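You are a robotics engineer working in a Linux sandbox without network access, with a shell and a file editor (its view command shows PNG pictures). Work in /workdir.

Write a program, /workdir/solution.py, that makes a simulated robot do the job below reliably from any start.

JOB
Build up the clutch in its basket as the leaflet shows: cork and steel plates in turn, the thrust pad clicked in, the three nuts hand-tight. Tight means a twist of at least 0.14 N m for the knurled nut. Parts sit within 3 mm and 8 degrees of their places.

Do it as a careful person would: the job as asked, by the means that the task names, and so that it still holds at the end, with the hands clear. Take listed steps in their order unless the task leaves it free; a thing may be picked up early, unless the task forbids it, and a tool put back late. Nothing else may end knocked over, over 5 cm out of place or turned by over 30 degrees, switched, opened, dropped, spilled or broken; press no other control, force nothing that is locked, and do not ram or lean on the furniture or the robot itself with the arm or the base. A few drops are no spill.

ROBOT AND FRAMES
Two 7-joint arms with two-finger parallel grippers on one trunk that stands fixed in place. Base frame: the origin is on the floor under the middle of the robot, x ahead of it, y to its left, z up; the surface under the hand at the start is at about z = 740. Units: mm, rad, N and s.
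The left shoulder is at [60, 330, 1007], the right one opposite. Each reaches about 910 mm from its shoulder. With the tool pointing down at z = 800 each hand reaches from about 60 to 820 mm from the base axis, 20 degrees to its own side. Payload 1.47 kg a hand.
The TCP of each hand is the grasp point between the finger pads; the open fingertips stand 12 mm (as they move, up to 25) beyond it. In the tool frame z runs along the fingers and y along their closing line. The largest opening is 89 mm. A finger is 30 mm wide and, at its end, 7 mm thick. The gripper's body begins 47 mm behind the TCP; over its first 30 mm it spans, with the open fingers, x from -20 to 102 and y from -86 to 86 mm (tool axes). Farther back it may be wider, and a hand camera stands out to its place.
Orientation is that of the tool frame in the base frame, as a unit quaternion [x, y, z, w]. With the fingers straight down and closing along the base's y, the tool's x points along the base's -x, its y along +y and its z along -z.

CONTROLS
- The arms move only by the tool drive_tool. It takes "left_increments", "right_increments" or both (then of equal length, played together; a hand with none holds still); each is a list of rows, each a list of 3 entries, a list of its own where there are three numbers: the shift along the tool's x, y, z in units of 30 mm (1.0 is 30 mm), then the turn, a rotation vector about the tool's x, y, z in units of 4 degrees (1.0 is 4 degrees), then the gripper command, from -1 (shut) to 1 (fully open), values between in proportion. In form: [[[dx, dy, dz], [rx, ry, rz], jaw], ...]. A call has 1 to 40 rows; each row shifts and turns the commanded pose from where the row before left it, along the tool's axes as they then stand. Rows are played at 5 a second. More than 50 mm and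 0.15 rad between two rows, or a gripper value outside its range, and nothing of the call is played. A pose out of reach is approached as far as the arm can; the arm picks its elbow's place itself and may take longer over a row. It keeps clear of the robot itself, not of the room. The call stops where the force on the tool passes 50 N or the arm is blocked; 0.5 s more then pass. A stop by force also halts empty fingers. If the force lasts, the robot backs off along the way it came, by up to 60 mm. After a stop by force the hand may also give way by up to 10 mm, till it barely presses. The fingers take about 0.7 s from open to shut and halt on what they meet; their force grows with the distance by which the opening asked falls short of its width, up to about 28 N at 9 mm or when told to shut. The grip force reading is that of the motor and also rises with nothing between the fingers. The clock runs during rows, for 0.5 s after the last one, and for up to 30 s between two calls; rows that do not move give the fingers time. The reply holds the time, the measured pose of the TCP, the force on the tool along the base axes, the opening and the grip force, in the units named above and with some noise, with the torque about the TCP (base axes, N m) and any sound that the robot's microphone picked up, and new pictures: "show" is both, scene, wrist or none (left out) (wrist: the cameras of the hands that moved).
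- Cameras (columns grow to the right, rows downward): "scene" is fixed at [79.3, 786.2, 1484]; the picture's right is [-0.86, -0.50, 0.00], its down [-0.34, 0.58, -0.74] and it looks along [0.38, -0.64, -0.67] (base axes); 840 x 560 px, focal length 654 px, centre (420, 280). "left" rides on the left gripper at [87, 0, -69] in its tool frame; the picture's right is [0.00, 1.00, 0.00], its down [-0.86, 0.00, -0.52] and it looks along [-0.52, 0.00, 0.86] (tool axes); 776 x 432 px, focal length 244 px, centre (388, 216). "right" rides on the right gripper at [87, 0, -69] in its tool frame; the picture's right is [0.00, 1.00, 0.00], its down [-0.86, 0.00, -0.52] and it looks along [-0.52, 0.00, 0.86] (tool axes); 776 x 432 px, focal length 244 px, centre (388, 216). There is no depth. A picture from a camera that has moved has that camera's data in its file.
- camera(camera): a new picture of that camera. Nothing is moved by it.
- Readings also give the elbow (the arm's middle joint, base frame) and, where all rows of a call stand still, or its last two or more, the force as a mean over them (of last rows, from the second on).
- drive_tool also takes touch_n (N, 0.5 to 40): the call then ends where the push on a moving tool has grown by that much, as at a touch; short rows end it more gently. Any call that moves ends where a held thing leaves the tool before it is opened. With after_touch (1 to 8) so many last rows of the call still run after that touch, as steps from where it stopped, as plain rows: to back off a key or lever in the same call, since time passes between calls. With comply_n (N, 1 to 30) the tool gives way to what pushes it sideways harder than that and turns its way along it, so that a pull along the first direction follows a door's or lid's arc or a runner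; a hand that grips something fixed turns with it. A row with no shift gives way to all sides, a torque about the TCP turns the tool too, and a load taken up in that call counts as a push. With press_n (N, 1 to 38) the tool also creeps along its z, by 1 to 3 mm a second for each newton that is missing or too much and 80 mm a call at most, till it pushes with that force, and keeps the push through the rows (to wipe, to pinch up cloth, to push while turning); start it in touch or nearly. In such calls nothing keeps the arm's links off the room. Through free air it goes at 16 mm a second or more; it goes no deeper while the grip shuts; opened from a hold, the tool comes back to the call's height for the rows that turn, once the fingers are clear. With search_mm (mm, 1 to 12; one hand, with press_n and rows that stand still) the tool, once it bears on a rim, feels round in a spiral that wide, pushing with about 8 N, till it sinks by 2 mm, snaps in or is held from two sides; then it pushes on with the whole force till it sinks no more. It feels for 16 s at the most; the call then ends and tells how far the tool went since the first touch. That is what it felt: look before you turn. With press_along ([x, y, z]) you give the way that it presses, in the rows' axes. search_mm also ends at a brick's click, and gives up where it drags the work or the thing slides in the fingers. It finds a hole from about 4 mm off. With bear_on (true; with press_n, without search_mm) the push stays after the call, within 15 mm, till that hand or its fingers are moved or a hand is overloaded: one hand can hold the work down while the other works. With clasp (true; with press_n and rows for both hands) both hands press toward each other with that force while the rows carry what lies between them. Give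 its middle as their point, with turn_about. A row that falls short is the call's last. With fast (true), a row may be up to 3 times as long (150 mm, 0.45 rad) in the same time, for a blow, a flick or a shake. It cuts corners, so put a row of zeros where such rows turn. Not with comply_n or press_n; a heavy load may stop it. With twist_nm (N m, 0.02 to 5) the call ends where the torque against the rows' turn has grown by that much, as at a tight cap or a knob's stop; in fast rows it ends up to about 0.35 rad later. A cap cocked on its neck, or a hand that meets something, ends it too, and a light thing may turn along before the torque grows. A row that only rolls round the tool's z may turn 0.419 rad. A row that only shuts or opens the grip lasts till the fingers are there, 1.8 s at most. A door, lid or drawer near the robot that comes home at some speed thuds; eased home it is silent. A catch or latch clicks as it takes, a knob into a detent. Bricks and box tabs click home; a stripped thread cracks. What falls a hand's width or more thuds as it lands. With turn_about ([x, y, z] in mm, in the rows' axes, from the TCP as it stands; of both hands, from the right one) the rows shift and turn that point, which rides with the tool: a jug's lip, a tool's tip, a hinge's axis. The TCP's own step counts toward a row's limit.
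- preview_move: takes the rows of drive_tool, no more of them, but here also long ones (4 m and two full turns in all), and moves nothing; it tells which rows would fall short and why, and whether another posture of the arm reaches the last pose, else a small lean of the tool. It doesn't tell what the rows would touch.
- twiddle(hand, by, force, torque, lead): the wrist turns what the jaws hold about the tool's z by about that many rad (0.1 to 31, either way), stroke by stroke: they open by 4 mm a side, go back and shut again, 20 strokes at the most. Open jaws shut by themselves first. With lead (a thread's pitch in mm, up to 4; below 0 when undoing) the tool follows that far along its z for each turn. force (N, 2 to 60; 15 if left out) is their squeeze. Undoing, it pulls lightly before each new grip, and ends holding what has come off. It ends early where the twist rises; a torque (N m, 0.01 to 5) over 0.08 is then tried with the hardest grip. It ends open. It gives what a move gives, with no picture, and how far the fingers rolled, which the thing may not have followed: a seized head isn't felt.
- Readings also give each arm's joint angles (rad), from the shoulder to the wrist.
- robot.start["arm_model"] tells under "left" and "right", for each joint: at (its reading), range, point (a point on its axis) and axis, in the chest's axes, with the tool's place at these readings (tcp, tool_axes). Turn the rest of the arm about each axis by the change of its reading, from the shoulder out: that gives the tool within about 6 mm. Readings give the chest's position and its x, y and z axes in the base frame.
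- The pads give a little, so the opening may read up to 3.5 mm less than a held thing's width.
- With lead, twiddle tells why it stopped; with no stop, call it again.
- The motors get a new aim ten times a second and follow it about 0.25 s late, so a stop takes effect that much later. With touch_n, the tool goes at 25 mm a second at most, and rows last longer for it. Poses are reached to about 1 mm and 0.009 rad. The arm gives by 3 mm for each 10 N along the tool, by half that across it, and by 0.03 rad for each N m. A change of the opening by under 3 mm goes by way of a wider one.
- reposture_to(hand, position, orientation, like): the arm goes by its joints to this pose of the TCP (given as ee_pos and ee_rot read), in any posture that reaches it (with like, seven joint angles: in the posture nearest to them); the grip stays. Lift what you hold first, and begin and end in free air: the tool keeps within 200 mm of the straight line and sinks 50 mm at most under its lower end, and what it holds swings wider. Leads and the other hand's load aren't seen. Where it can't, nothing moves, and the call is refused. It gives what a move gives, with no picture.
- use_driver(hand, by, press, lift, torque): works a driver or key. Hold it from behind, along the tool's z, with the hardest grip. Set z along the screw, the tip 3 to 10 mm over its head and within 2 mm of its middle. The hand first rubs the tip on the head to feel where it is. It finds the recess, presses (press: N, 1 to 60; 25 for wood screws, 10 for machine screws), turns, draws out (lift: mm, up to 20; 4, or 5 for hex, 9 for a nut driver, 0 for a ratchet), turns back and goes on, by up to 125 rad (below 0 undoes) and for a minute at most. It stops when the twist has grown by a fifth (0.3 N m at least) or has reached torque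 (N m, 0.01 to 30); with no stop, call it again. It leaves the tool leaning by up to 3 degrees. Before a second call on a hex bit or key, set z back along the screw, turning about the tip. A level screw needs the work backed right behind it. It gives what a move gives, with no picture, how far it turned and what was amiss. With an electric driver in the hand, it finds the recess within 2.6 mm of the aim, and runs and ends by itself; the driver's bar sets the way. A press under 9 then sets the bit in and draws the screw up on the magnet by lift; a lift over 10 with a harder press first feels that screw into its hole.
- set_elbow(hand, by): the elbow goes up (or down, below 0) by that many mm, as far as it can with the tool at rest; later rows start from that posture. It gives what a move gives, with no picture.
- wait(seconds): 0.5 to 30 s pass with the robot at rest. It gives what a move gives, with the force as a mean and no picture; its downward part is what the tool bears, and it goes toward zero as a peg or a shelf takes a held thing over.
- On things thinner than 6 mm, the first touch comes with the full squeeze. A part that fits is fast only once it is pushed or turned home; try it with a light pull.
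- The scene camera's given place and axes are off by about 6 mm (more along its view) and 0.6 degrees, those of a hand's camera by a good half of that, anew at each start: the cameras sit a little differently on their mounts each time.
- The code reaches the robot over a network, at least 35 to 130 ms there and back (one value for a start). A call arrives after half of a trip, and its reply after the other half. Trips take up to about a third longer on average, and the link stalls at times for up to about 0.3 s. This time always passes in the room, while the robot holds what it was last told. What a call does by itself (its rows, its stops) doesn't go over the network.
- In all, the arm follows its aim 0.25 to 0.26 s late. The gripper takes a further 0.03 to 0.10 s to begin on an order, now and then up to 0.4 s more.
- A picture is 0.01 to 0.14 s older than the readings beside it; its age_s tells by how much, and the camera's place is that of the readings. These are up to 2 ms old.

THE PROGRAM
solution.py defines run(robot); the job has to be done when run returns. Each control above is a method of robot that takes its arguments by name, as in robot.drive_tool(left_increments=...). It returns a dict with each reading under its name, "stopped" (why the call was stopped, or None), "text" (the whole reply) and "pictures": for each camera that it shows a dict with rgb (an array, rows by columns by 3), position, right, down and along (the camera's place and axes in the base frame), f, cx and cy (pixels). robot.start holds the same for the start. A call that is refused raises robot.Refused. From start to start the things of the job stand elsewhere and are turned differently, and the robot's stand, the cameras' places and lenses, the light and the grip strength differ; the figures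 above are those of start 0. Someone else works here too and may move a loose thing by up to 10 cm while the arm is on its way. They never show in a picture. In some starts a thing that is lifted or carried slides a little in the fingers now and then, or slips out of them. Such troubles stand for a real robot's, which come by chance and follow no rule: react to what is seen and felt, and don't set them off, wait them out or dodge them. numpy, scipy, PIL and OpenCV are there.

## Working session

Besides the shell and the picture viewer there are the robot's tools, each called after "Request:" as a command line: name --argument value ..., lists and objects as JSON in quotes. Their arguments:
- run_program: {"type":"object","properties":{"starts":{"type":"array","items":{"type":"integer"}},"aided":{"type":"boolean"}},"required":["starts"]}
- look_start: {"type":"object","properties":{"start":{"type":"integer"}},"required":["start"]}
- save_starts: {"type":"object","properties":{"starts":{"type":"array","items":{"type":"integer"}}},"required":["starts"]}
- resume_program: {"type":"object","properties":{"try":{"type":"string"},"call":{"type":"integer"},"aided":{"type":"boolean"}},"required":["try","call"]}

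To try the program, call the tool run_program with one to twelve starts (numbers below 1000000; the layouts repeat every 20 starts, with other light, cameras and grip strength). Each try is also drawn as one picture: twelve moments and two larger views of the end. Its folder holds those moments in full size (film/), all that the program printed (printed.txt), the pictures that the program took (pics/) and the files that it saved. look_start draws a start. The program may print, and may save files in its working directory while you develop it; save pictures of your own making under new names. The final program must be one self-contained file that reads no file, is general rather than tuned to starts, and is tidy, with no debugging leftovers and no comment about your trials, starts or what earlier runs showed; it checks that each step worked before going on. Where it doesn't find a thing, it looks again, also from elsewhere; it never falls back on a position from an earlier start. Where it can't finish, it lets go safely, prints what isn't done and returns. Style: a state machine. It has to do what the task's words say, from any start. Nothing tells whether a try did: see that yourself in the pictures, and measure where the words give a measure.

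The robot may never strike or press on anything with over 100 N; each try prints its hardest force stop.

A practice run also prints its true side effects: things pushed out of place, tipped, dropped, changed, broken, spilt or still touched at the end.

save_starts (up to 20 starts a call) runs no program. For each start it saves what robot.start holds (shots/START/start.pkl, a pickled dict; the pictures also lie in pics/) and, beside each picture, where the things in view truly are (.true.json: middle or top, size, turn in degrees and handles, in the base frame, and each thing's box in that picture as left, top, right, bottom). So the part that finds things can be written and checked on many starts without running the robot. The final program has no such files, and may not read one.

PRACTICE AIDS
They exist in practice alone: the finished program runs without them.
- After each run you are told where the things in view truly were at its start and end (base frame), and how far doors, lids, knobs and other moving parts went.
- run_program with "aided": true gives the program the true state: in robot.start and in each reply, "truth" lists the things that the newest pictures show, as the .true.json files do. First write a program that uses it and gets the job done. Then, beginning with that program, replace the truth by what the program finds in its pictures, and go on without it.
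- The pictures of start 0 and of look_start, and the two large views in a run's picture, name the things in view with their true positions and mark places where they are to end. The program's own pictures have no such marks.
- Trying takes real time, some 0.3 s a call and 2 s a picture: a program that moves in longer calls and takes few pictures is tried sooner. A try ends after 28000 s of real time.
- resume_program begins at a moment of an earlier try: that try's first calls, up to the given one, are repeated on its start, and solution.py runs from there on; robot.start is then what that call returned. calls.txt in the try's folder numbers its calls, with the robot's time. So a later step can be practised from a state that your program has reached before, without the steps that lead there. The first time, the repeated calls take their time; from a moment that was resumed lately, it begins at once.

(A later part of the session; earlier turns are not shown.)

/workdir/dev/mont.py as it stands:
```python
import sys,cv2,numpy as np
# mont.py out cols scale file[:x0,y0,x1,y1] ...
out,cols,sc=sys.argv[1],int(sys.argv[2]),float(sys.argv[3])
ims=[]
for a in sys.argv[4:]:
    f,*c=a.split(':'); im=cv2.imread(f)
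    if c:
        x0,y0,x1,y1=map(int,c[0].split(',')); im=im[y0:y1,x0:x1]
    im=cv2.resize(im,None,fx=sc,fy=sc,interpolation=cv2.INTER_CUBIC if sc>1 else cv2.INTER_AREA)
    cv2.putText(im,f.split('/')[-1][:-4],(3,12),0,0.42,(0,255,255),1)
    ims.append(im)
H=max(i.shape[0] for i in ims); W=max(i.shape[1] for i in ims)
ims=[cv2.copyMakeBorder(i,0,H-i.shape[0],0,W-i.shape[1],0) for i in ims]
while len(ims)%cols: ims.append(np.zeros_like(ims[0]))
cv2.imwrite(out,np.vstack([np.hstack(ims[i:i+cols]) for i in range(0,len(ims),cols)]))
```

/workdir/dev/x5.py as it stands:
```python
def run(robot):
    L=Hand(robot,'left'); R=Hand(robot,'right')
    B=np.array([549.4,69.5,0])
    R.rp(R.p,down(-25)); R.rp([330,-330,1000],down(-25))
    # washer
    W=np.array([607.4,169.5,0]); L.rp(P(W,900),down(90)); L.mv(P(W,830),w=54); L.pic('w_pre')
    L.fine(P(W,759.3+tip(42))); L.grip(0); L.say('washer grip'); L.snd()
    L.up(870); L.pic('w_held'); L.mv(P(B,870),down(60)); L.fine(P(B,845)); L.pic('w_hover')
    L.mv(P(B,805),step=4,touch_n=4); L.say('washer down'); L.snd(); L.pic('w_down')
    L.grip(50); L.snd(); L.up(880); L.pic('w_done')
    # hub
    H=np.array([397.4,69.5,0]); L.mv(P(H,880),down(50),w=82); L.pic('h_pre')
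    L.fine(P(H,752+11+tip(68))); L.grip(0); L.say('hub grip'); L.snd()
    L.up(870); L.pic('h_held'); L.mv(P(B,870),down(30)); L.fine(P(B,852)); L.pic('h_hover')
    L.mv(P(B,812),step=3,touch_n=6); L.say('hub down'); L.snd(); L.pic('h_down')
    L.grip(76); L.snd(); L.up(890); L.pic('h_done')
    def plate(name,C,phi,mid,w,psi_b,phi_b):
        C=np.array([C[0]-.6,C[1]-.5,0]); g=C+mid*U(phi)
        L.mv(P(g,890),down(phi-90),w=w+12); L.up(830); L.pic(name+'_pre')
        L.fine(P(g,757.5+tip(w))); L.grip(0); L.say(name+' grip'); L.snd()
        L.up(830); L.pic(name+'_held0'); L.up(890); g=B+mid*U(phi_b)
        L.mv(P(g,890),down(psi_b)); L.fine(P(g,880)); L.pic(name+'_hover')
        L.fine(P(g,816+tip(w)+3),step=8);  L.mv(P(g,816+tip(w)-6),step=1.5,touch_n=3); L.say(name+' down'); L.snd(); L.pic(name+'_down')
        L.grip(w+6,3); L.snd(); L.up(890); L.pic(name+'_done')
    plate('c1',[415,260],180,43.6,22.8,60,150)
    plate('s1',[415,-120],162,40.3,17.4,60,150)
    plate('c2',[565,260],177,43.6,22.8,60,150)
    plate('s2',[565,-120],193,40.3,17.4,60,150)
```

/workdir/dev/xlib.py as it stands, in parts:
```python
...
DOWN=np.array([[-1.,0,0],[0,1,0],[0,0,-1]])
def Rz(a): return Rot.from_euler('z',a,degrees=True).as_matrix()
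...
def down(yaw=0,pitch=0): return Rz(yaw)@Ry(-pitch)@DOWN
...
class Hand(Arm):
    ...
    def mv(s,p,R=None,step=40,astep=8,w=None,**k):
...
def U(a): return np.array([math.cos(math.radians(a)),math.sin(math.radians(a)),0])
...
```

```bash
cd /workdir/runs/008_start0; head -20 printed.txt | cut -c1-260; python3 ../../dev/mont.py ../../v/a.png 4 1.15 $(for n in w_held w_down w_done h_pre h_held h_hover h_down h_done c1_pre c1_held0 c1_down c1_done s1_held0 s1_hover s1_down s1_done; do echo $n.png:210,130,566,420; done)
```

```text
repo right [ 404. -226. 1065.] want [ 0.29 -0.41  0.    2.16 -0.    1.39 -2.41] 0.0 got [0.309, -0.405, -0.014, 2.157, -0.005, 1.389, -2.41] err [ 0.4  0.  -0.4] [0.   0.   0.04] dt 2.0 None
repo right [ 330 -330 1000] want [ 0.   -0.73  0.    2.56 -0.    1.31 -2.71] 0.0 got [0.042, -0.733, -0.031, 2.564, -0.023, 1.311, -2.677] err [ 0.   0.1 -0.1] [ 0.    0.   -0.18] dt 2.0 None
repo left [607. 170. 900.] want [ 0.29  0.39  0.    1.72 -0.    1.03 -1.29] 0.01 got [0.276, 0.396, 0.01, 1.716, -0.002, 1.031, -1.283] err [-0.1  0.4 -0.3] [-0.08  0.24  0.16] dt 6.4 None
washer grip left t 11.1 p [607.3 169.8 782.8] ypr [9.008e+01 8.000e-02 2.400e-01] f [ 0.1 -0.8 -0.9] tq [ 0.03  0.01 -0.01] w 42.0 g 27.7 None
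washer down left t 18.0 p [547.8  68.  820.9] ypr [60.26 -0.34 -0.33] f [-0.4 -0.1  0.2] tq [-0.03  0.    0.  ] w 42.0 g 27.6 stopped in row 8 (left hand): the force on the tool changed by as much as was asked; the commanded pose now lies on the row's line, as
    | stopped in row 8 (left hand): the force on the tool changed by as much as was asked; the commanded pose now lies on the row's line, as far along as the tool got
hub grip left t 29.1 p [400.5  72.7 783. ] ypr [50.16  0.31  0.15] f [ 0.3 -0.2  1.1] tq [-0.03  0.    0.01] w 67.8 g 27.7 None
hub down left t 38.6 p [551.9  71.3 838.6] ypr [30.13 -0.56  0.32] f [ 2.3  1.6 -0.1] tq [ 0.04 -0.02  0.  ] w 67.8 g 27.6 stopped in row 7 (left hand): the force on the tool changed by as much as was asked; the commanded pose now lies on the row's line, as fa
    | stopped in row 7 (left hand): the force on the tool changed by as much as was asked; the commanded pose now lies on the row's line, as far along as the tool got
c1 grip left t 49.0 p [370.8 259.9 783.2] ypr [90.   -0.24  0.24] f [-0.7 -1.4 -0.3] tq [0.01 0.02 0.  ] w 23.1 g 27.6 None
c1 down left t 63.3 p [510.5  90.3 839. ] ypr [60.1   0.07 -0.35] f [0.8 0.4 0.8] tq [ 0.01 -0.03 -0.06] w 23.1 g 27.7 stopped in row 7 (left hand): the force on the tool changed by as much as was asked; the commanded pose now lies on the row's line, as far al
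    | stopped in row 7 (left hand): the force on the tool changed by as much as was asked; the commanded pose now lies on the row's line, as far along as the tool got
s1 grip left t 75.7 p [ 376.5 -107.8  782.8] ypr [ 7.161e+01 -7.000e-02  9.000e-02] f [ 0.  -0.1 -0.4] tq [ 0.   -0.03 -0.03] w 17.3 g 28.0 None
s1 down left t 92.7 p [513.7  90.4 841.2] ypr [ 6.0e+01 -2.6e-01 -2.0e-02] f [0.  0.8 1.2] tq [-0.02  0.06  0.04] w 17.5 g 28.2 stopped in row 5 (left hand): the force on the tool changed by as much as was asked; the commanded pose now lies on the row's line, 
    | stopped in row 5 (left hand): the force on the tool changed by as much as was asked; the commanded pose now lies on the row's line, as far along as the tool got
c2 grip left t 104.4 p [520.7 261.8 782.6] ypr [86.51 -0.16  0.  ] f [ 0.1  0.  -0.1] tq [ 0.    0.   -0.03] w 22.8 g 27.6 None
c2 down left t 117.7 p [512.4  91.7 839.3] ypr [ 6.0e+01  1.6e-01 -4.0e-02] f [ 0.1 -0.1  0.2] tq [0.05 0.04 0.  ] w 22.8 g 28.1 stopped in row 5 (left hand): the force on the tool changed by as much as was asked; the commanded pose now lies on the row's line,
    | stopped in row 5 (left hand): the force on the tool changed by as much as was asked; the commanded pose now lies on the row's line, as far along as the tool got
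s2 grip left t 127.4 p [ 525.1 -129.9  782.8] ypr [102.98  -0.18   0.14] f [ 0.1 -0.3  0.8] tq [0.04 0.01 0.01] w 17.2 g 28.1 None
s2 down left t 142.2 p [515.1  89.7 841.4] ypr [ 6.026e+01 -1.000e-01 -6.000e-02] f [0.6 0.7 0.7] tq [ 0.01 -0.03 -0.01] w 17.2 g 28.3 stopped in row 5 (left hand): the force on the tool changed by as much as was asked; the commanded pose now lies on the row's
```

View /workdir/v/a.png

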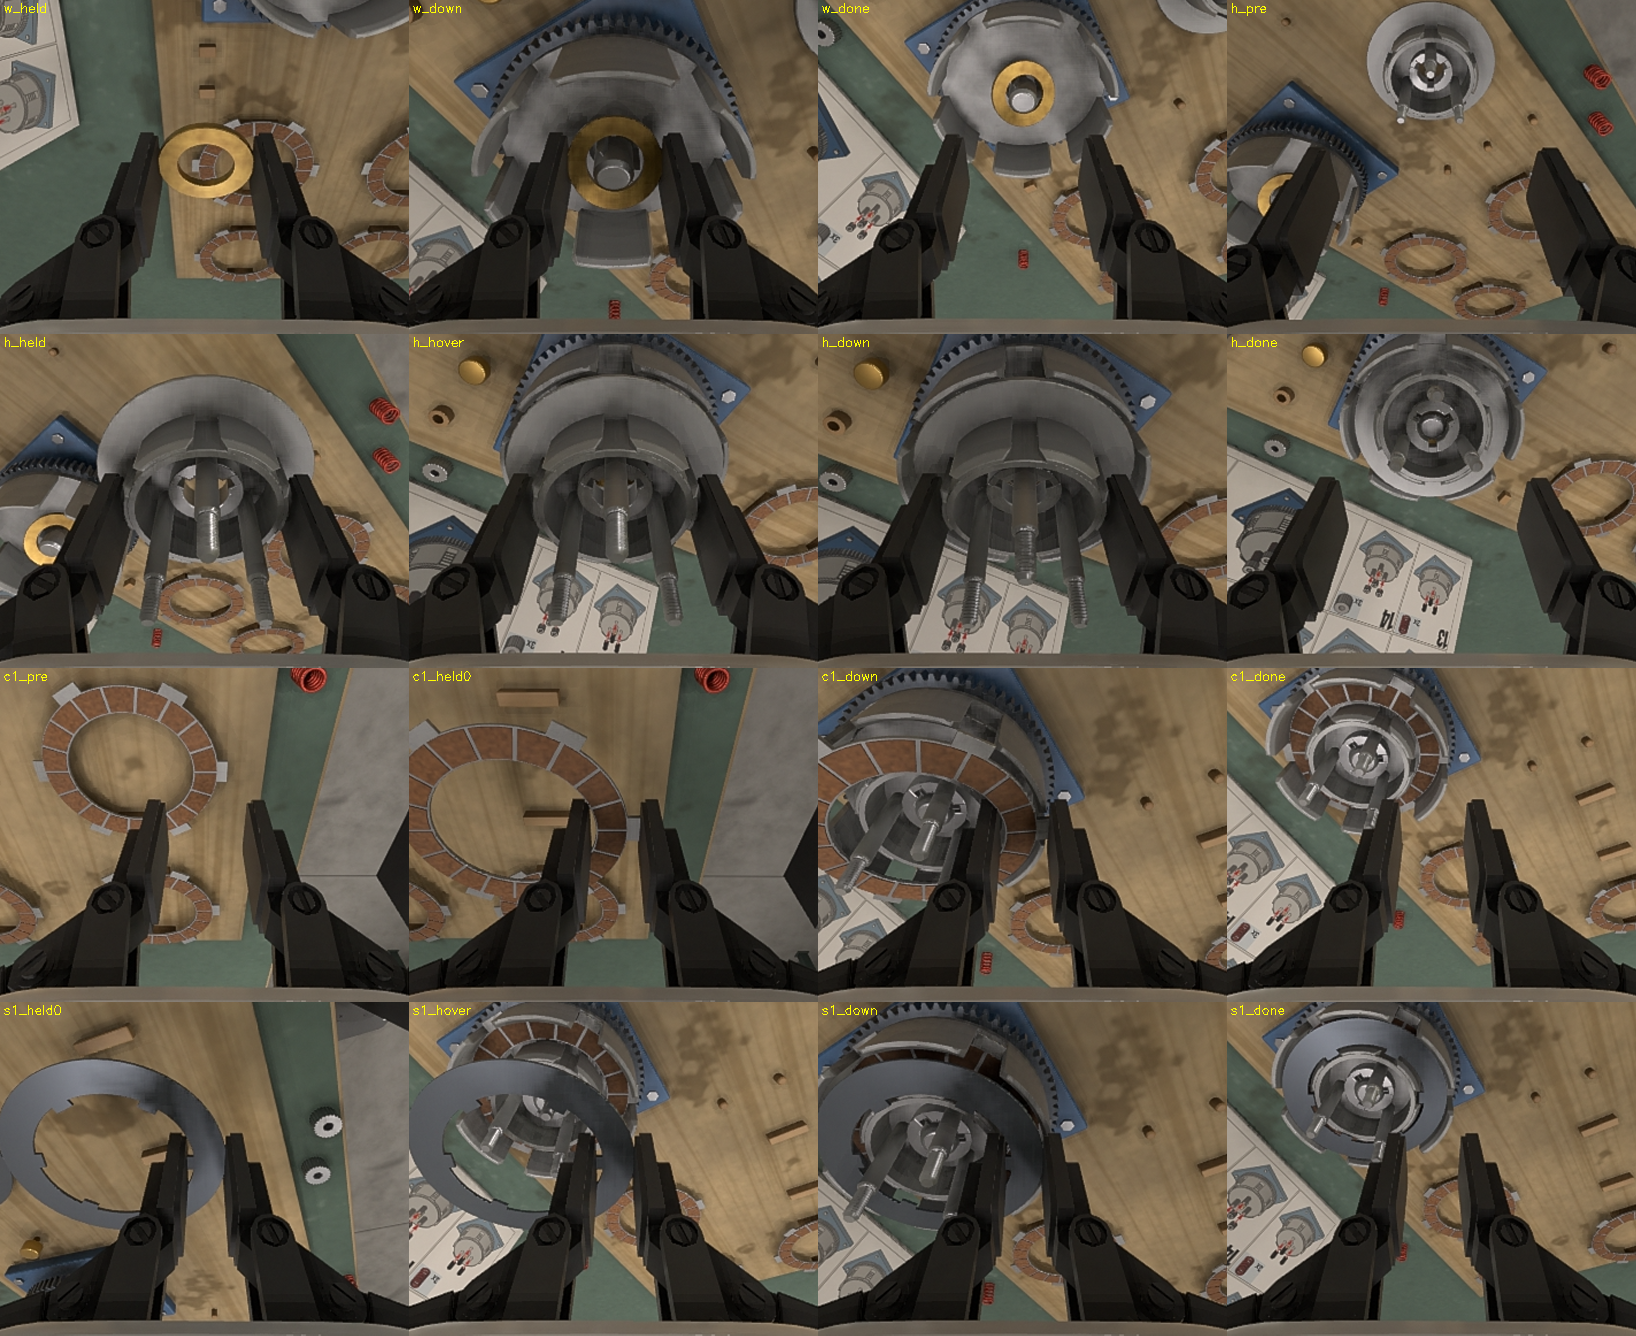

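```bash
cd /workdir/dev && cat >> xlib.py <<'E'
class Logged:
    def __init__(s,r): s.r=r; s.start=r.start; s.Refused=r.Refused; s.n=0; s.f=open('log.txt','w')
    def __getattr__(s,name):
        def call(**k):
            o=getattr(s.r,name)(**k); s.n+=1
            h='right' if ('right_increments' in k or 'right' in (k.get('hand'),k.get('camera'))) else 'left'
            kk={a:(len(b) if 'incr' in a else b) for a,b in k.items() if a not in('like','position','orientation')}
            line=f'{s.n} {name} {kk}'
            if h+'_ee_pos' in o and name!='camera':
                e=Rot.from_matrix(Rot.from_quat(o[h+'_ee_rot']).as_matrix()@DOWN.T).as_euler('ZYX',degrees=True).round(1)+0
                line+=f" t{o['t']} p{o[h+'_ee_pos']} ypr{e.tolist()} f{o[h+'_wrist_force']} w{o[h+'_gripper_width']} g{o[h+'_grip_force']}"
            ex=[l for l in o['text'].split('\n') if not l.startswith(('left_','right_','chest','t:','left joints','right joints','hardest','stops so'))]
            s.f.write(line.replace("'",'').replace('_increments','').replace('drive_tool','drv')+(' | '+' | '.join(ex) if name!='camera' and ex else '')+'\n'); s.f.flush()
            return o
        return call
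E
sed -i 's/^def run(robot):/def run(robot):\n    robot=Logged(robot)/' x5.py; sed -i "s/^    plate('c2'.*//; s/^    plate('s2'.*//; s/^    plate('c1'.*//; s/^    plate('s1'.*//" x5.py;  cat xlib.py x5.py > ../solution.py
```

```text
(no output)
```

Request:
run_program --starts '[0]' --aided true

```text
start 0: the program ran to its end; ended at 42 s after 43 calls; force stops 0; side effects: none; picture: runs/009_start0/film.png
truly, at the start (base frame, mm): clutch basket middle [550.0, 70.0, 784.0], turned -90.0 degrees; thrust washer middle [608.0, 170.0, 762.0], turned -90.0 degrees; clutch hub middle [398.0, 70.0, 781.0], turned -70.0 degrees; cork plate middle [415.0, 260.0, 761.0], turned -60.0 degrees; steel plate middle [415.0, -120.0, 761.0], turned -78.0 degrees; cork plate middle [565.0, 260.0, 761.0], turned -63.0 degrees; steel plate middle [565.0, -120.0, 761.0], turned -107.0 degrees; cork plate middle [415.0, 400.0, 761.0], turned -57.0 degrees; steel plate middle [565.0, -260.0, 761.0], turned -40.0 degrees; cork plate middle [565.0, 400.0, 761.0], turned -61.0 degrees; pressure plate middle [352.0, -258.0, 761.0], turned 90.0 degrees; clutch spring middle [319.0, 208.0, 750.0], turned 61.0 degrees; clutch spring middle [302.0, 162.0, 750.0], turned 92.0 degrees; clutch spring middle [684.0, 306.0, 750.0], turned -84.0 degrees; thrust pad middle [562.0, -18.0, 759.0], turned -122.0 degrees; knurled nut middle [668.0, -25.0, 745.0], turned 133.0 degrees
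truly, at the end (base frame, mm): clutch basket middle [550.0, 70.0, 784.0], turned -90.0 degrees; thrust washer middle [549.0, 70.0, 798.0], turned -124.0 degrees; clutch hub middle [541.0, 63.0, 830.0], turned -89.0 degrees; cork plate middle [415.0, 260.0, 761.0], turned -60.0 degrees; steel plate middle [415.0, -120.0, 761.0], turned -78.0 degrees; cork plate middle [565.0, 260.0, 761.0], turned -63.0 degrees; steel plate middle [565.0, -120.0, 761.0], turned -107.0 degrees; cork plate middle [415.0, 400.0, 761.0], turned -57.0 degrees; steel plate middle [565.0, -260.0, 761.0], turned -40.0 degrees; cork plate middle [565.0, 400.0, 761.0], turned -61.0 degrees; pressure plate middle [352.0, -258.0, 761.0], turned 90.0 degrees; clutch spring middle [319.0, 208.0, 750.0], turned 61.0 degrees; clutch spring middle [302.0, 162.0, 750.0], turned 92.0 degrees; clutch spring middle [684.0, 306.0, 750.0], turned -84.0 degrees; thrust pad middle [562.0, -18.0, 759.0], turned -122.0 degrees; knurled nut middle [668.0, -25.0, 745.0], turned 133.0 degrees
repo right [ 404. -226. 1065.] want [ 0.29 -0.41  0.    2.16 -0.    1.39 -2.41] 0.0 got [0.309, -0.405, -0.014, 2.157, -0.005, 1.389, -2.41] err [ 0.4  0.  -0.4] [0.   0.   0.04] dt 2.0 None
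repo right [ 330 -330 1000] want [ 0.   -0.73  0.    2.56 -0.    1.31 -2.71] 0.0 got [0.042, -0.733, -0.031, 2.564, -0.023, 1.311, -2.677] err [ 0.   0.1 -0.1] [ 0.    0.   -0.18] dt 2.0 None
repo left [607. 170. 900.] want [ 0.29  0.39  0.    1.72 -0.    1.03 -1.29] 0.01 got [0.276, 0.396, 0.01, 1.716, -0.002, 1.031, -1.283] err [-0.1  0.4 -0.3] [-0.08  0.24  0.16] dt 6.4 None
washer grip left t 11.1 p [607.3 169.8 782.8] ypr [9.008e+01 8.000e-02 2.400e-01] f [ 0.1 -0.8 -0.9] tq [ 0.03  0.01 -0.01] w 42.0 g 27.7 None
washer down left t 18.0 p [547.8  68.  820.9] ypr [60.26 -0.34 -0.33] f [-0.4 -0.1  0.2] tq [-0.03  0.    0.  ] w 42.0 g 27.6 stopped in row 8 (left hand): the force on the tool changed by as much as was asked; the commanded pose now lies on the row's line, as far along as the tool got
    | stopped in row 8 (left hand): the force on the tool changed by as much as was asked; the commanded pose now lies on the row's line, as far along as the tool got
hub grip left t 29.3 p [399.   71.8 782.8] ypr [ 5.031e+01  2.600e-01 -1.000e-02] f [ 0.8  0.1 -0.4] tq [-0.03 -0.02  0.01] w 67.7 g 27.5 None
hub down left t 39.7 p [550.8  69.7 836.4] ypr [30.02  0.06 -0.22] f [-0.3  0.4  0.8] tq [ 0.03 -0.02  0.01] w 67.7 g 28.0 stopped in row 7 (left hand): the force on the tool changed by as much as was asked; the commanded pose now lies on the row's line, as far along as the tool got
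    | stopped in row 7 (left hand): the force on the tool changed by as much as was asked; the commanded pose now lies on the row's line, as far along as the tool got
```

```bash
cd /workdir/runs/009_start0; cut -c1-190 log.txt; python3 ../../dev/mont.py ../../v/a.png 4 1.15 $(for n in w_done h_hover h_down h_done ; do echo $n.png:210,100,566,390; done)
```

```text
1 reposture_to {hand: right} t2.0 p[404.2, -226.1, 1064.3] ypr[-25.0, 0.0, 0.0] f[0.4, -0.4, 0.2] w88.8 g0.1
2 reposture_to {hand: right} t4.0 p[330.0, -329.9, 999.9] ypr[-25.2, 0.0, 0.0] f[1.1, 0.6, 0.5] w88.8 g0.1
3 reposture_to {hand: left} t6.4 p[607.3, 169.9, 899.7] ypr[90.2, 0.1, 0.2] f[-0.6, 0.6, -0.7] w88.9 g0.1
4 drv {left: 2} t7.6 p[606.0, 170.7, 829.6] ypr[90.1, 0.2, 0.3] f[-0.6, -0.3, -0.1] w53.8 g0.1
5 camera {camera: left}
6 drv {left: 2} t8.7 p[606.7, 169.6, 783.2] ypr[90.1, 0.1, 0.2] f[0.9, 0.6, 1.0] w53.8 g0.0
7 drv {left: 1} t9.6 p[607.4, 169.8, 782.8] ypr[90.1, 0.1, 0.2] f[-0.2, 0.4, -0.7] w53.8 g0.0
8 drv {left: 1} t11.1 p[607.3, 169.8, 782.8] ypr[90.1, 0.1, 0.2] f[0.1, -0.8, -0.9] w42.0 g27.7
9 drv {left: 3} t12.3 p[608.5, 169.5, 869.6] ypr[90.1, 0.1, 0.2] f[-0.4, -0.1, -1.0] w42.0 g28.7
10 camera {camera: left}
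11 drv {left: 4} t13.9 p[551.9, 70.5, 869.2] ypr[60.1, -0.2, -0.1] f[-1.2, 0.4, 0.0] w42.0 g28.2
12 drv {left: 1} t14.7 p[548.5, 69.1, 846.3] ypr[60.1, -0.2, -0.1] f[-0.1, -0.2, -0.1] w42.0 g27.7
13 drv {left: 1} t15.5 p[549.3, 69.9, 844.4] ypr[60.1, -0.2, 0.0] f[0.2, -0.1, -1.3] w42.0 g27.4
14 camera {camera: left}
15 drv {left: 10, touch_n: 4} t18.0 p[547.8, 68.0, 820.9] ypr[60.3, -0.3, -0.3] f[-0.4, -0.1, 0.2] w42.0 g27.6 | stopped in row 8 (left hand): the force on the tool changed by as much as was
16 camera {camera: left}
17 drv {left: 1} t19.1 p[547.6, 68.9, 821.1] ypr[60.2, 0.1, -0.1] f[1.2, -0.2, 0.0] w50.4 g0.1
18 drv {left: 2} t20.3 p[548.1, 68.5, 880.6] ypr[60.1, 0.1, -0.1] f[0.4, -0.2, -0.3] w50.4 g0.0
19 camera {camera: left}
20 drv {left: 4} t22.1 p[395.5, 69.3, 880.3] ypr[50.1, 0.3, -0.1] f[-0.3, -0.9, 1.3] w82.3 g0.0
21 camera {camera: left}
22 drv {left: 3} t23.4 p[395.0, 67.2, 783.1] ypr[50.1, 0.3, 0.1] f[0.0, 0.0, 0.0] w82.3 g0.1
23 drv {left: 1} t24.3 p[400.5, 73.0, 781.6] ypr[50.1, -0.2, -0.2] f[0.3, 0.5, 0.8] w82.3 g0.0
24 drv {left: 1} t25.2 p[395.1, 66.2, 782.3] ypr[49.9, 0.3, 0.0] f[0.0, 1.0, -0.1] w82.3 g0.1
25 drv {left: 1} t26.0 p[399.1, 72.5, 781.5] ypr[49.9, -0.2, 0.3] f[-0.2, -0.7, -0.1] w82.3 g0.0
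26 drv {left: 1} t26.8 p[395.7, 66.9, 782.6] ypr[49.8, -0.2, -0.2] f[0.6, -0.3, 0.3] w82.3 g0.1
27 drv {left: 1} t27.8 p[399.1, 71.8, 782.9] ypr[50.3, 0.3, 0.0] f[-0.7, -0.6, -0.5] w82.3 g0.1
28 drv {left: 1} t29.3 p[399.0, 71.8, 782.8] ypr[50.3, 0.3, 0.0] f[0.8, 0.1, -0.4] w67.7 g27.5
29 drv {left: 3} t30.7 p[400.1, 70.9, 868.6] ypr[50.4, 0.3, 0.1] f[-0.3, 0.4, -2.1] w67.7 g28.1
30 camera {camera: left}
31 drv {left: 4} t32.4 p[548.3, 66.9, 870.9] ypr[29.9, 0.1, -0.1] f[-0.8, 0.3, -1.9] w67.7 g27.1
32 drv {left: 1} t33.4 p[549.3, 70.5, 852.1] ypr[30.0, 0.1, -0.2] f[0.0, 0.1, -2.5] w67.7 g27.2
33 drv {left: 1} t34.2 p[549.9, 70.0, 851.6] ypr[30.0, 0.1, -0.2] f[0.0, -0.1, -2.3] w67.7 g27.9
34 drv {left: 1} t35.0 p[549.9, 70.1, 851.7] ypr[30.0, 0.1, -0.2] f[-0.7, -0.5, -2.5] w67.7 g28.1
35 drv {left: 1} t35.9 p[549.9, 70.1, 851.7] ypr[30.0, 0.1, -0.2] f[-0.7, 0.1, -1.7] w67.7 g28.4
36 drv {left: 1} t36.7 p[549.9, 70.1, 851.7] ypr[30.0, 0.1, -0.2] f[0.9, -0.3, -1.7] w67.7 g28.3
37 drv {left: 1} t37.5 p[549.9, 70.1, 851.7] ypr[30.0, 0.1, -0.2] f[0.6, 0.0, -1.9] w67.7 g27.8
38 camera {camera: left}
39 drv {left: 14, touch_n: 6} t39.7 p[550.8, 69.7, 836.4] ypr[30.0, 0.1, -0.2] f[-0.3, 0.4, 0.8] w67.7 g28.0 | stopped in row 7 (left hand): the force on the tool changed by as much as was a
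40 camera {camera: left}
41 drv {left: 1} t40.9 p[550.8, 69.6, 836.5] ypr[30.0, 0.1, -0.2] f[-0.3, -0.6, -0.8] w75.3 g0.1
42 drv {left: 2} t42.1 p[550.1, 70.7, 890.6] ypr[30.0, -0.1, -0.3] f[-0.8, 0.0, 0.7] w75.3 g0.1
43 camera {camera: left}
```

View /workdir/v/a.png

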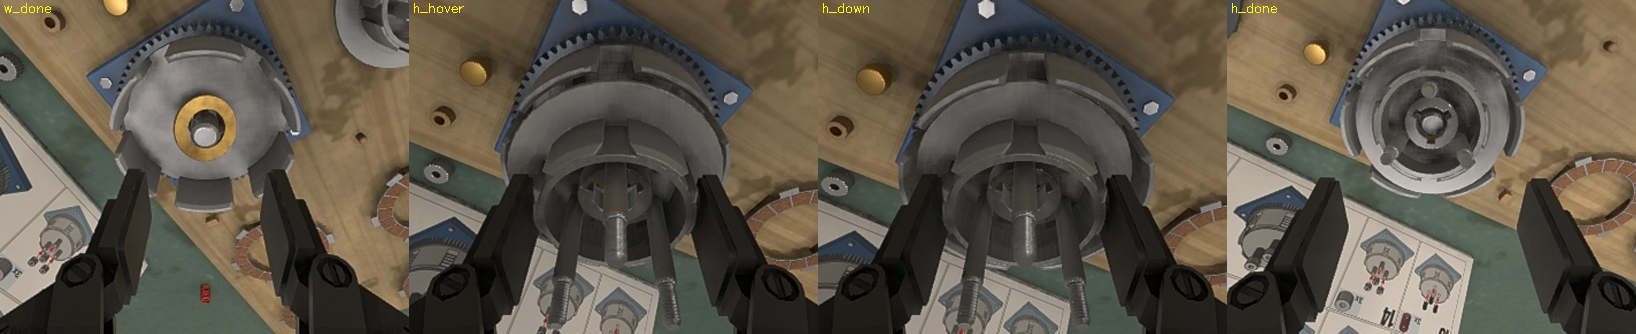

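```bash
cd /workdir/dev && cat > x6.py <<'E'
def run(robot):
    L=Hand(robot,'left')
    B=np.array([549.4,69.5,870]); az=-28
    for rel in (20,45,70,90,110,135,180):
        Rr=down(az+rel); L.mv(B,Rr)
        for name,step in (('abrupt',3),('gentle',0.6)):
            out=[]
            for d in (U(az),-U(az),U(az),U(az+90),-U(az+90),U(az+90)):
                L.mv(B+1.5*d,Rr,step=step); e=Rz(-az)@(L.p-L.cp); r=np.degrees(Rz(-az)@Rot.from_matrix(L.R@Rr.T).as_rotvec())
                out.append('(%.1f %.1f|%.1f %.1f)'%(e[0],e[1],r[1],r[0]))
            print(rel,name,' '.join(out))
        out=[]
        for dz in (-20,-40,-10):
            L.mv(B+[0,0,dz+15],Rr,step=4); e=Rz(-az)@(L.p-L.cp); r=np.degrees(Rz(-az)@Rot.from_matrix(L.R@Rr.T).as_rotvec())
            out.append('(%.1f %.1f|%.1f %.1f)'%(e[0],e[1],r[1],r[0]))
        print(rel,'vert',' '.join(out))
E
cat xlib.py x6.py > ../solution.py
```

```text
(no output)
```

Request:
run_program --starts '[0]' --aided true

```text
start 0: the program ran to its end; ended at 153 s after 112 calls; force stops 0; side effects: none; picture: runs/010_start0/film.png
truly, at the start (base frame, mm): clutch basket middle [550.0, 70.0, 784.0], turned -90.0 degrees; thrust washer middle [608.0, 170.0, 762.0], turned -90.0 degrees; clutch hub middle [398.0, 70.0, 781.0], turned -70.0 degrees; cork plate middle [415.0, 260.0, 761.0], turned -60.0 degrees; steel plate middle [415.0, -120.0, 761.0], turned -78.0 degrees; cork plate middle [565.0, 260.0, 761.0], turned -63.0 degrees; steel plate middle [565.0, -120.0, 761.0], turned -107.0 degrees; cork plate middle [415.0, 400.0, 761.0], turned -57.0 degrees; steel plate middle [565.0, -260.0, 761.0], turned -40.0 degrees; cork plate middle [565.0, 400.0, 761.0], turned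 -61.0 degrees; pressure plate middle [352.0, -258.0, 761.0], turned 90.0 degrees; clutch spring middle [319.0, 208.0, 750.0], turned 61.0 degrees; clutch spring middle [302.0, 162.0, 750.0], turned 92.0 degrees; clutch spring middle [684.0, 306.0, 750.0], turned -84.0 degrees; thrust pad middle [562.0, -18.0, 759.0], turned -122.0 degrees; knurled nut middle [668.0, -25.0, 745.0], turned 133.0 degrees
truly, at the end (base frame, mm): clutch basket middle [550.0, 70.0, 784.0], turned -90.0 degrees; thrust washer middle [608.0, 170.0, 762.0], turned -90.0 degrees; clutch hub middle [398.0, 70.0, 781.0], turned -70.0 degrees; cork plate middle [415.0, 260.0, 761.0], turned -60.0 degrees; steel plate middle [415.0, -120.0, 761.0], turned -78.0 degrees; cork plate middle [565.0, 260.0, 761.0], turned -63.0 degrees; steel plate middle [565.0, -120.0, 761.0], turned -107.0 degrees; cork plate middle [415.0, 400.0, 761.0], turned -57.0 degrees; steel plate middle [565.0, -260.0, 761.0], turned -40.0 degrees; cork plate middle [565.0, 400.0, 761.0], turned -61.0 degrees; pressure plate middle [352.0, -258.0, 761.0], turned 90.0 degrees; clutch spring middle [319.0, 208.0, 750.0], turned 61.0 degrees; clutch spring middle [302.0, 162.0, 750.0], turned 92.0 degrees; clutch spring middle [684.0, 306.0, 750.0], turned -84.0 degrees; thrust pad middle [562.0, -18.0, 759.0], turned -122.0 degrees; knurled nut middle [668.0, -25.0, 745.0], turned 133.0 degrees
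20 abrupt (-0.2 1.2|-0.1 0.0) (0.2 0.7|-0.1 0.0) (-0.1 0.6|-0.1 0.0) (0.0 1.2|-0.1 0.0) (0.2 0.8|-0.1 0.0) (0.2 0.7|-0.1 0.0)
20 gentle (0.2 -0.1|-0.1 0.0) (-0.5 -0.6|-0.1 0.0) (-0.4 0.0|-0.1 0.0) (-0.6 0.8|-0.1 0.0) (-0.6 0.7|-0.1 0.0) (-0.2 0.2|-0.1 0.0)
20 vert (-0.8 0.2|-0.1 0.0) (-0.5 -1.0|-0.1 0.0) (0.4 0.2|-0.1 0.0)
45 abrupt (-0.1 0.1|-0.2 -0.0) (-0.1 -0.5|-0.1 -0.1) (0.5 -0.4|-0.2 -0.0) (-0.2 0.1|-0.2 -0.0) (-0.2 0.2|-0.2 -0.0) (-0.0 0.3|-0.2 -0.0)
45 gentle (-1.0 0.4|-0.2 -0.0) (-0.6 0.7|-0.2 -0.0) (0.0 0.9|-0.2 -0.0) (0.0 -0.9|-0.2 -0.0) (0.6 0.2|-0.2 -0.0) (0.2 -0.8|-0.2 -0.0)
45 vert (-0.1 0.5|-0.1 -0.1) (-0.2 0.2|-0.2 -0.0) (0.0 -0.1|-0.2 -0.0)
70 abrupt (-0.5 -0.2|-0.2 0.1) (-1.0 -0.1|-0.2 0.1) (-0.5 -0.2|-0.2 0.1) (0.3 -0.2|-0.2 0.1) (-0.8 -0.8|-0.2 0.1) (0.1 0.2|-0.2 0.1)
70 gentle (0.6 0.3|-0.2 0.1) (-0.4 -0.2|-0.2 0.1) (-0.7 0.1|-0.2 0.1) (-0.7 0.4|-0.2 0.1) (0.1 -0.0|-0.2 0.1) (0.1 0.2|-0.2 0.1)
70 vert (-0.1 -0.5|-0.2 0.0) (-0.6 0.0|-0.2 0.1) (-0.3 0.1|-0.2 0.1)
90 abrupt (-0.5 0.2|-0.3 -0.0) (-0.2 -0.4|-0.3 -0.0) (-0.1 -0.6|-0.3 -0.0) (0.0 0.3|-0.3 -0.0) (-0.1 0.6|-0.3 -0.0) (0.0 0.1|-0.3 -0.0)
90 gentle (-0.7 -0.2|-0.3 -0.0) (0.7 -0.3|-0.3 -0.0) (0.2 -0.8|-0.3 -0.0) (-0.1 -1.1|-0.3 -0.0) (0.2 0.5|-0.3 -0.0) (-0.3 0.6|-0.3 -0.0)
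90 vert (-0.5 -0.4|-0.1 -0.1) (0.0 0.0|-0.3 -0.0) (-0.2 0.6|-0.3 -0.0)
110 abrupt (0.2 -0.2|-0.1 0.1) (0.5 0.0|-0.1 0.1) (-0.2 -0.9|-0.1 0.1) (0.1 -0.1|-0.1 0.1) (0.8 -0.4|-0.1 0.1) (0.1 -0.3|-0.1 0.1)
110 gentle (-0.7 -0.7|-0.1 0.1) (-0.5 -0.4|-0.1 0.1) (0.4 -0.1|-0.1 0.1) (-0.4 0.5|-0.1 0.1) (-1.0 0.4|-0.1 0.1) (-0.8 -0.2|-0.1 0.1)
110 vert (-1.1 -0.1|-0.1 0.1) (-0.3 -0.1|-0.1 0.1) (0.0 0.0|-0.1 -0.0)
135 abrupt (0.5 0.4|0.0 0.0) (0.4 -0.6|-0.1 -0.1) (-0.2 -0.2|0.0 0.0) (0.6 -0.1|-0.1 -0.1) (1.1 -1.3|0.0 0.0) (0.2 -0.7|-0.1 -0.1)
135 gentle (0.2 0.1|0.0 0.0) (0.1 0.1|-0.1 -0.1) (-0.0 0.7|0.0 0.0) (0.2 0.1|-0.1 -0.1) (0.7 0.2|0.0 0.0) (-0.1 0.6|0.0 0.0)
135 vert (0.0 0.6|0.0 0.0) (0.5 -0.2|0.0 0.0) (0.1 0.0|-0.1 -0.1)
180 abrupt (0.4 0.5|0.1 -0.0) (0.7 -0.4|-0.0 -0.1) (1.0 0.6|0.1 -0.0) (0.9 -0.1|-0.0 -0.1) (0.6 0.7|0.1 -0.0) (0.9 -0.1|0.1 -0.0)
180 gentle (0.9 -0.1|0.1 -0.0) (0.6 -0.5|0.0 0.0) (0.2 0.2|0.1 -0.0) (0.6 0.6|0.0 0.0) (1.2 0.3|0.0 0.0) (0.2 -0.0|-0.0 -0.1)
180 vert (-0.3 0.2|0.1 -0.0) (-0.0 0.7|0.1 -0.0) (1.5 -0.0|-0.0 -0.1)
```

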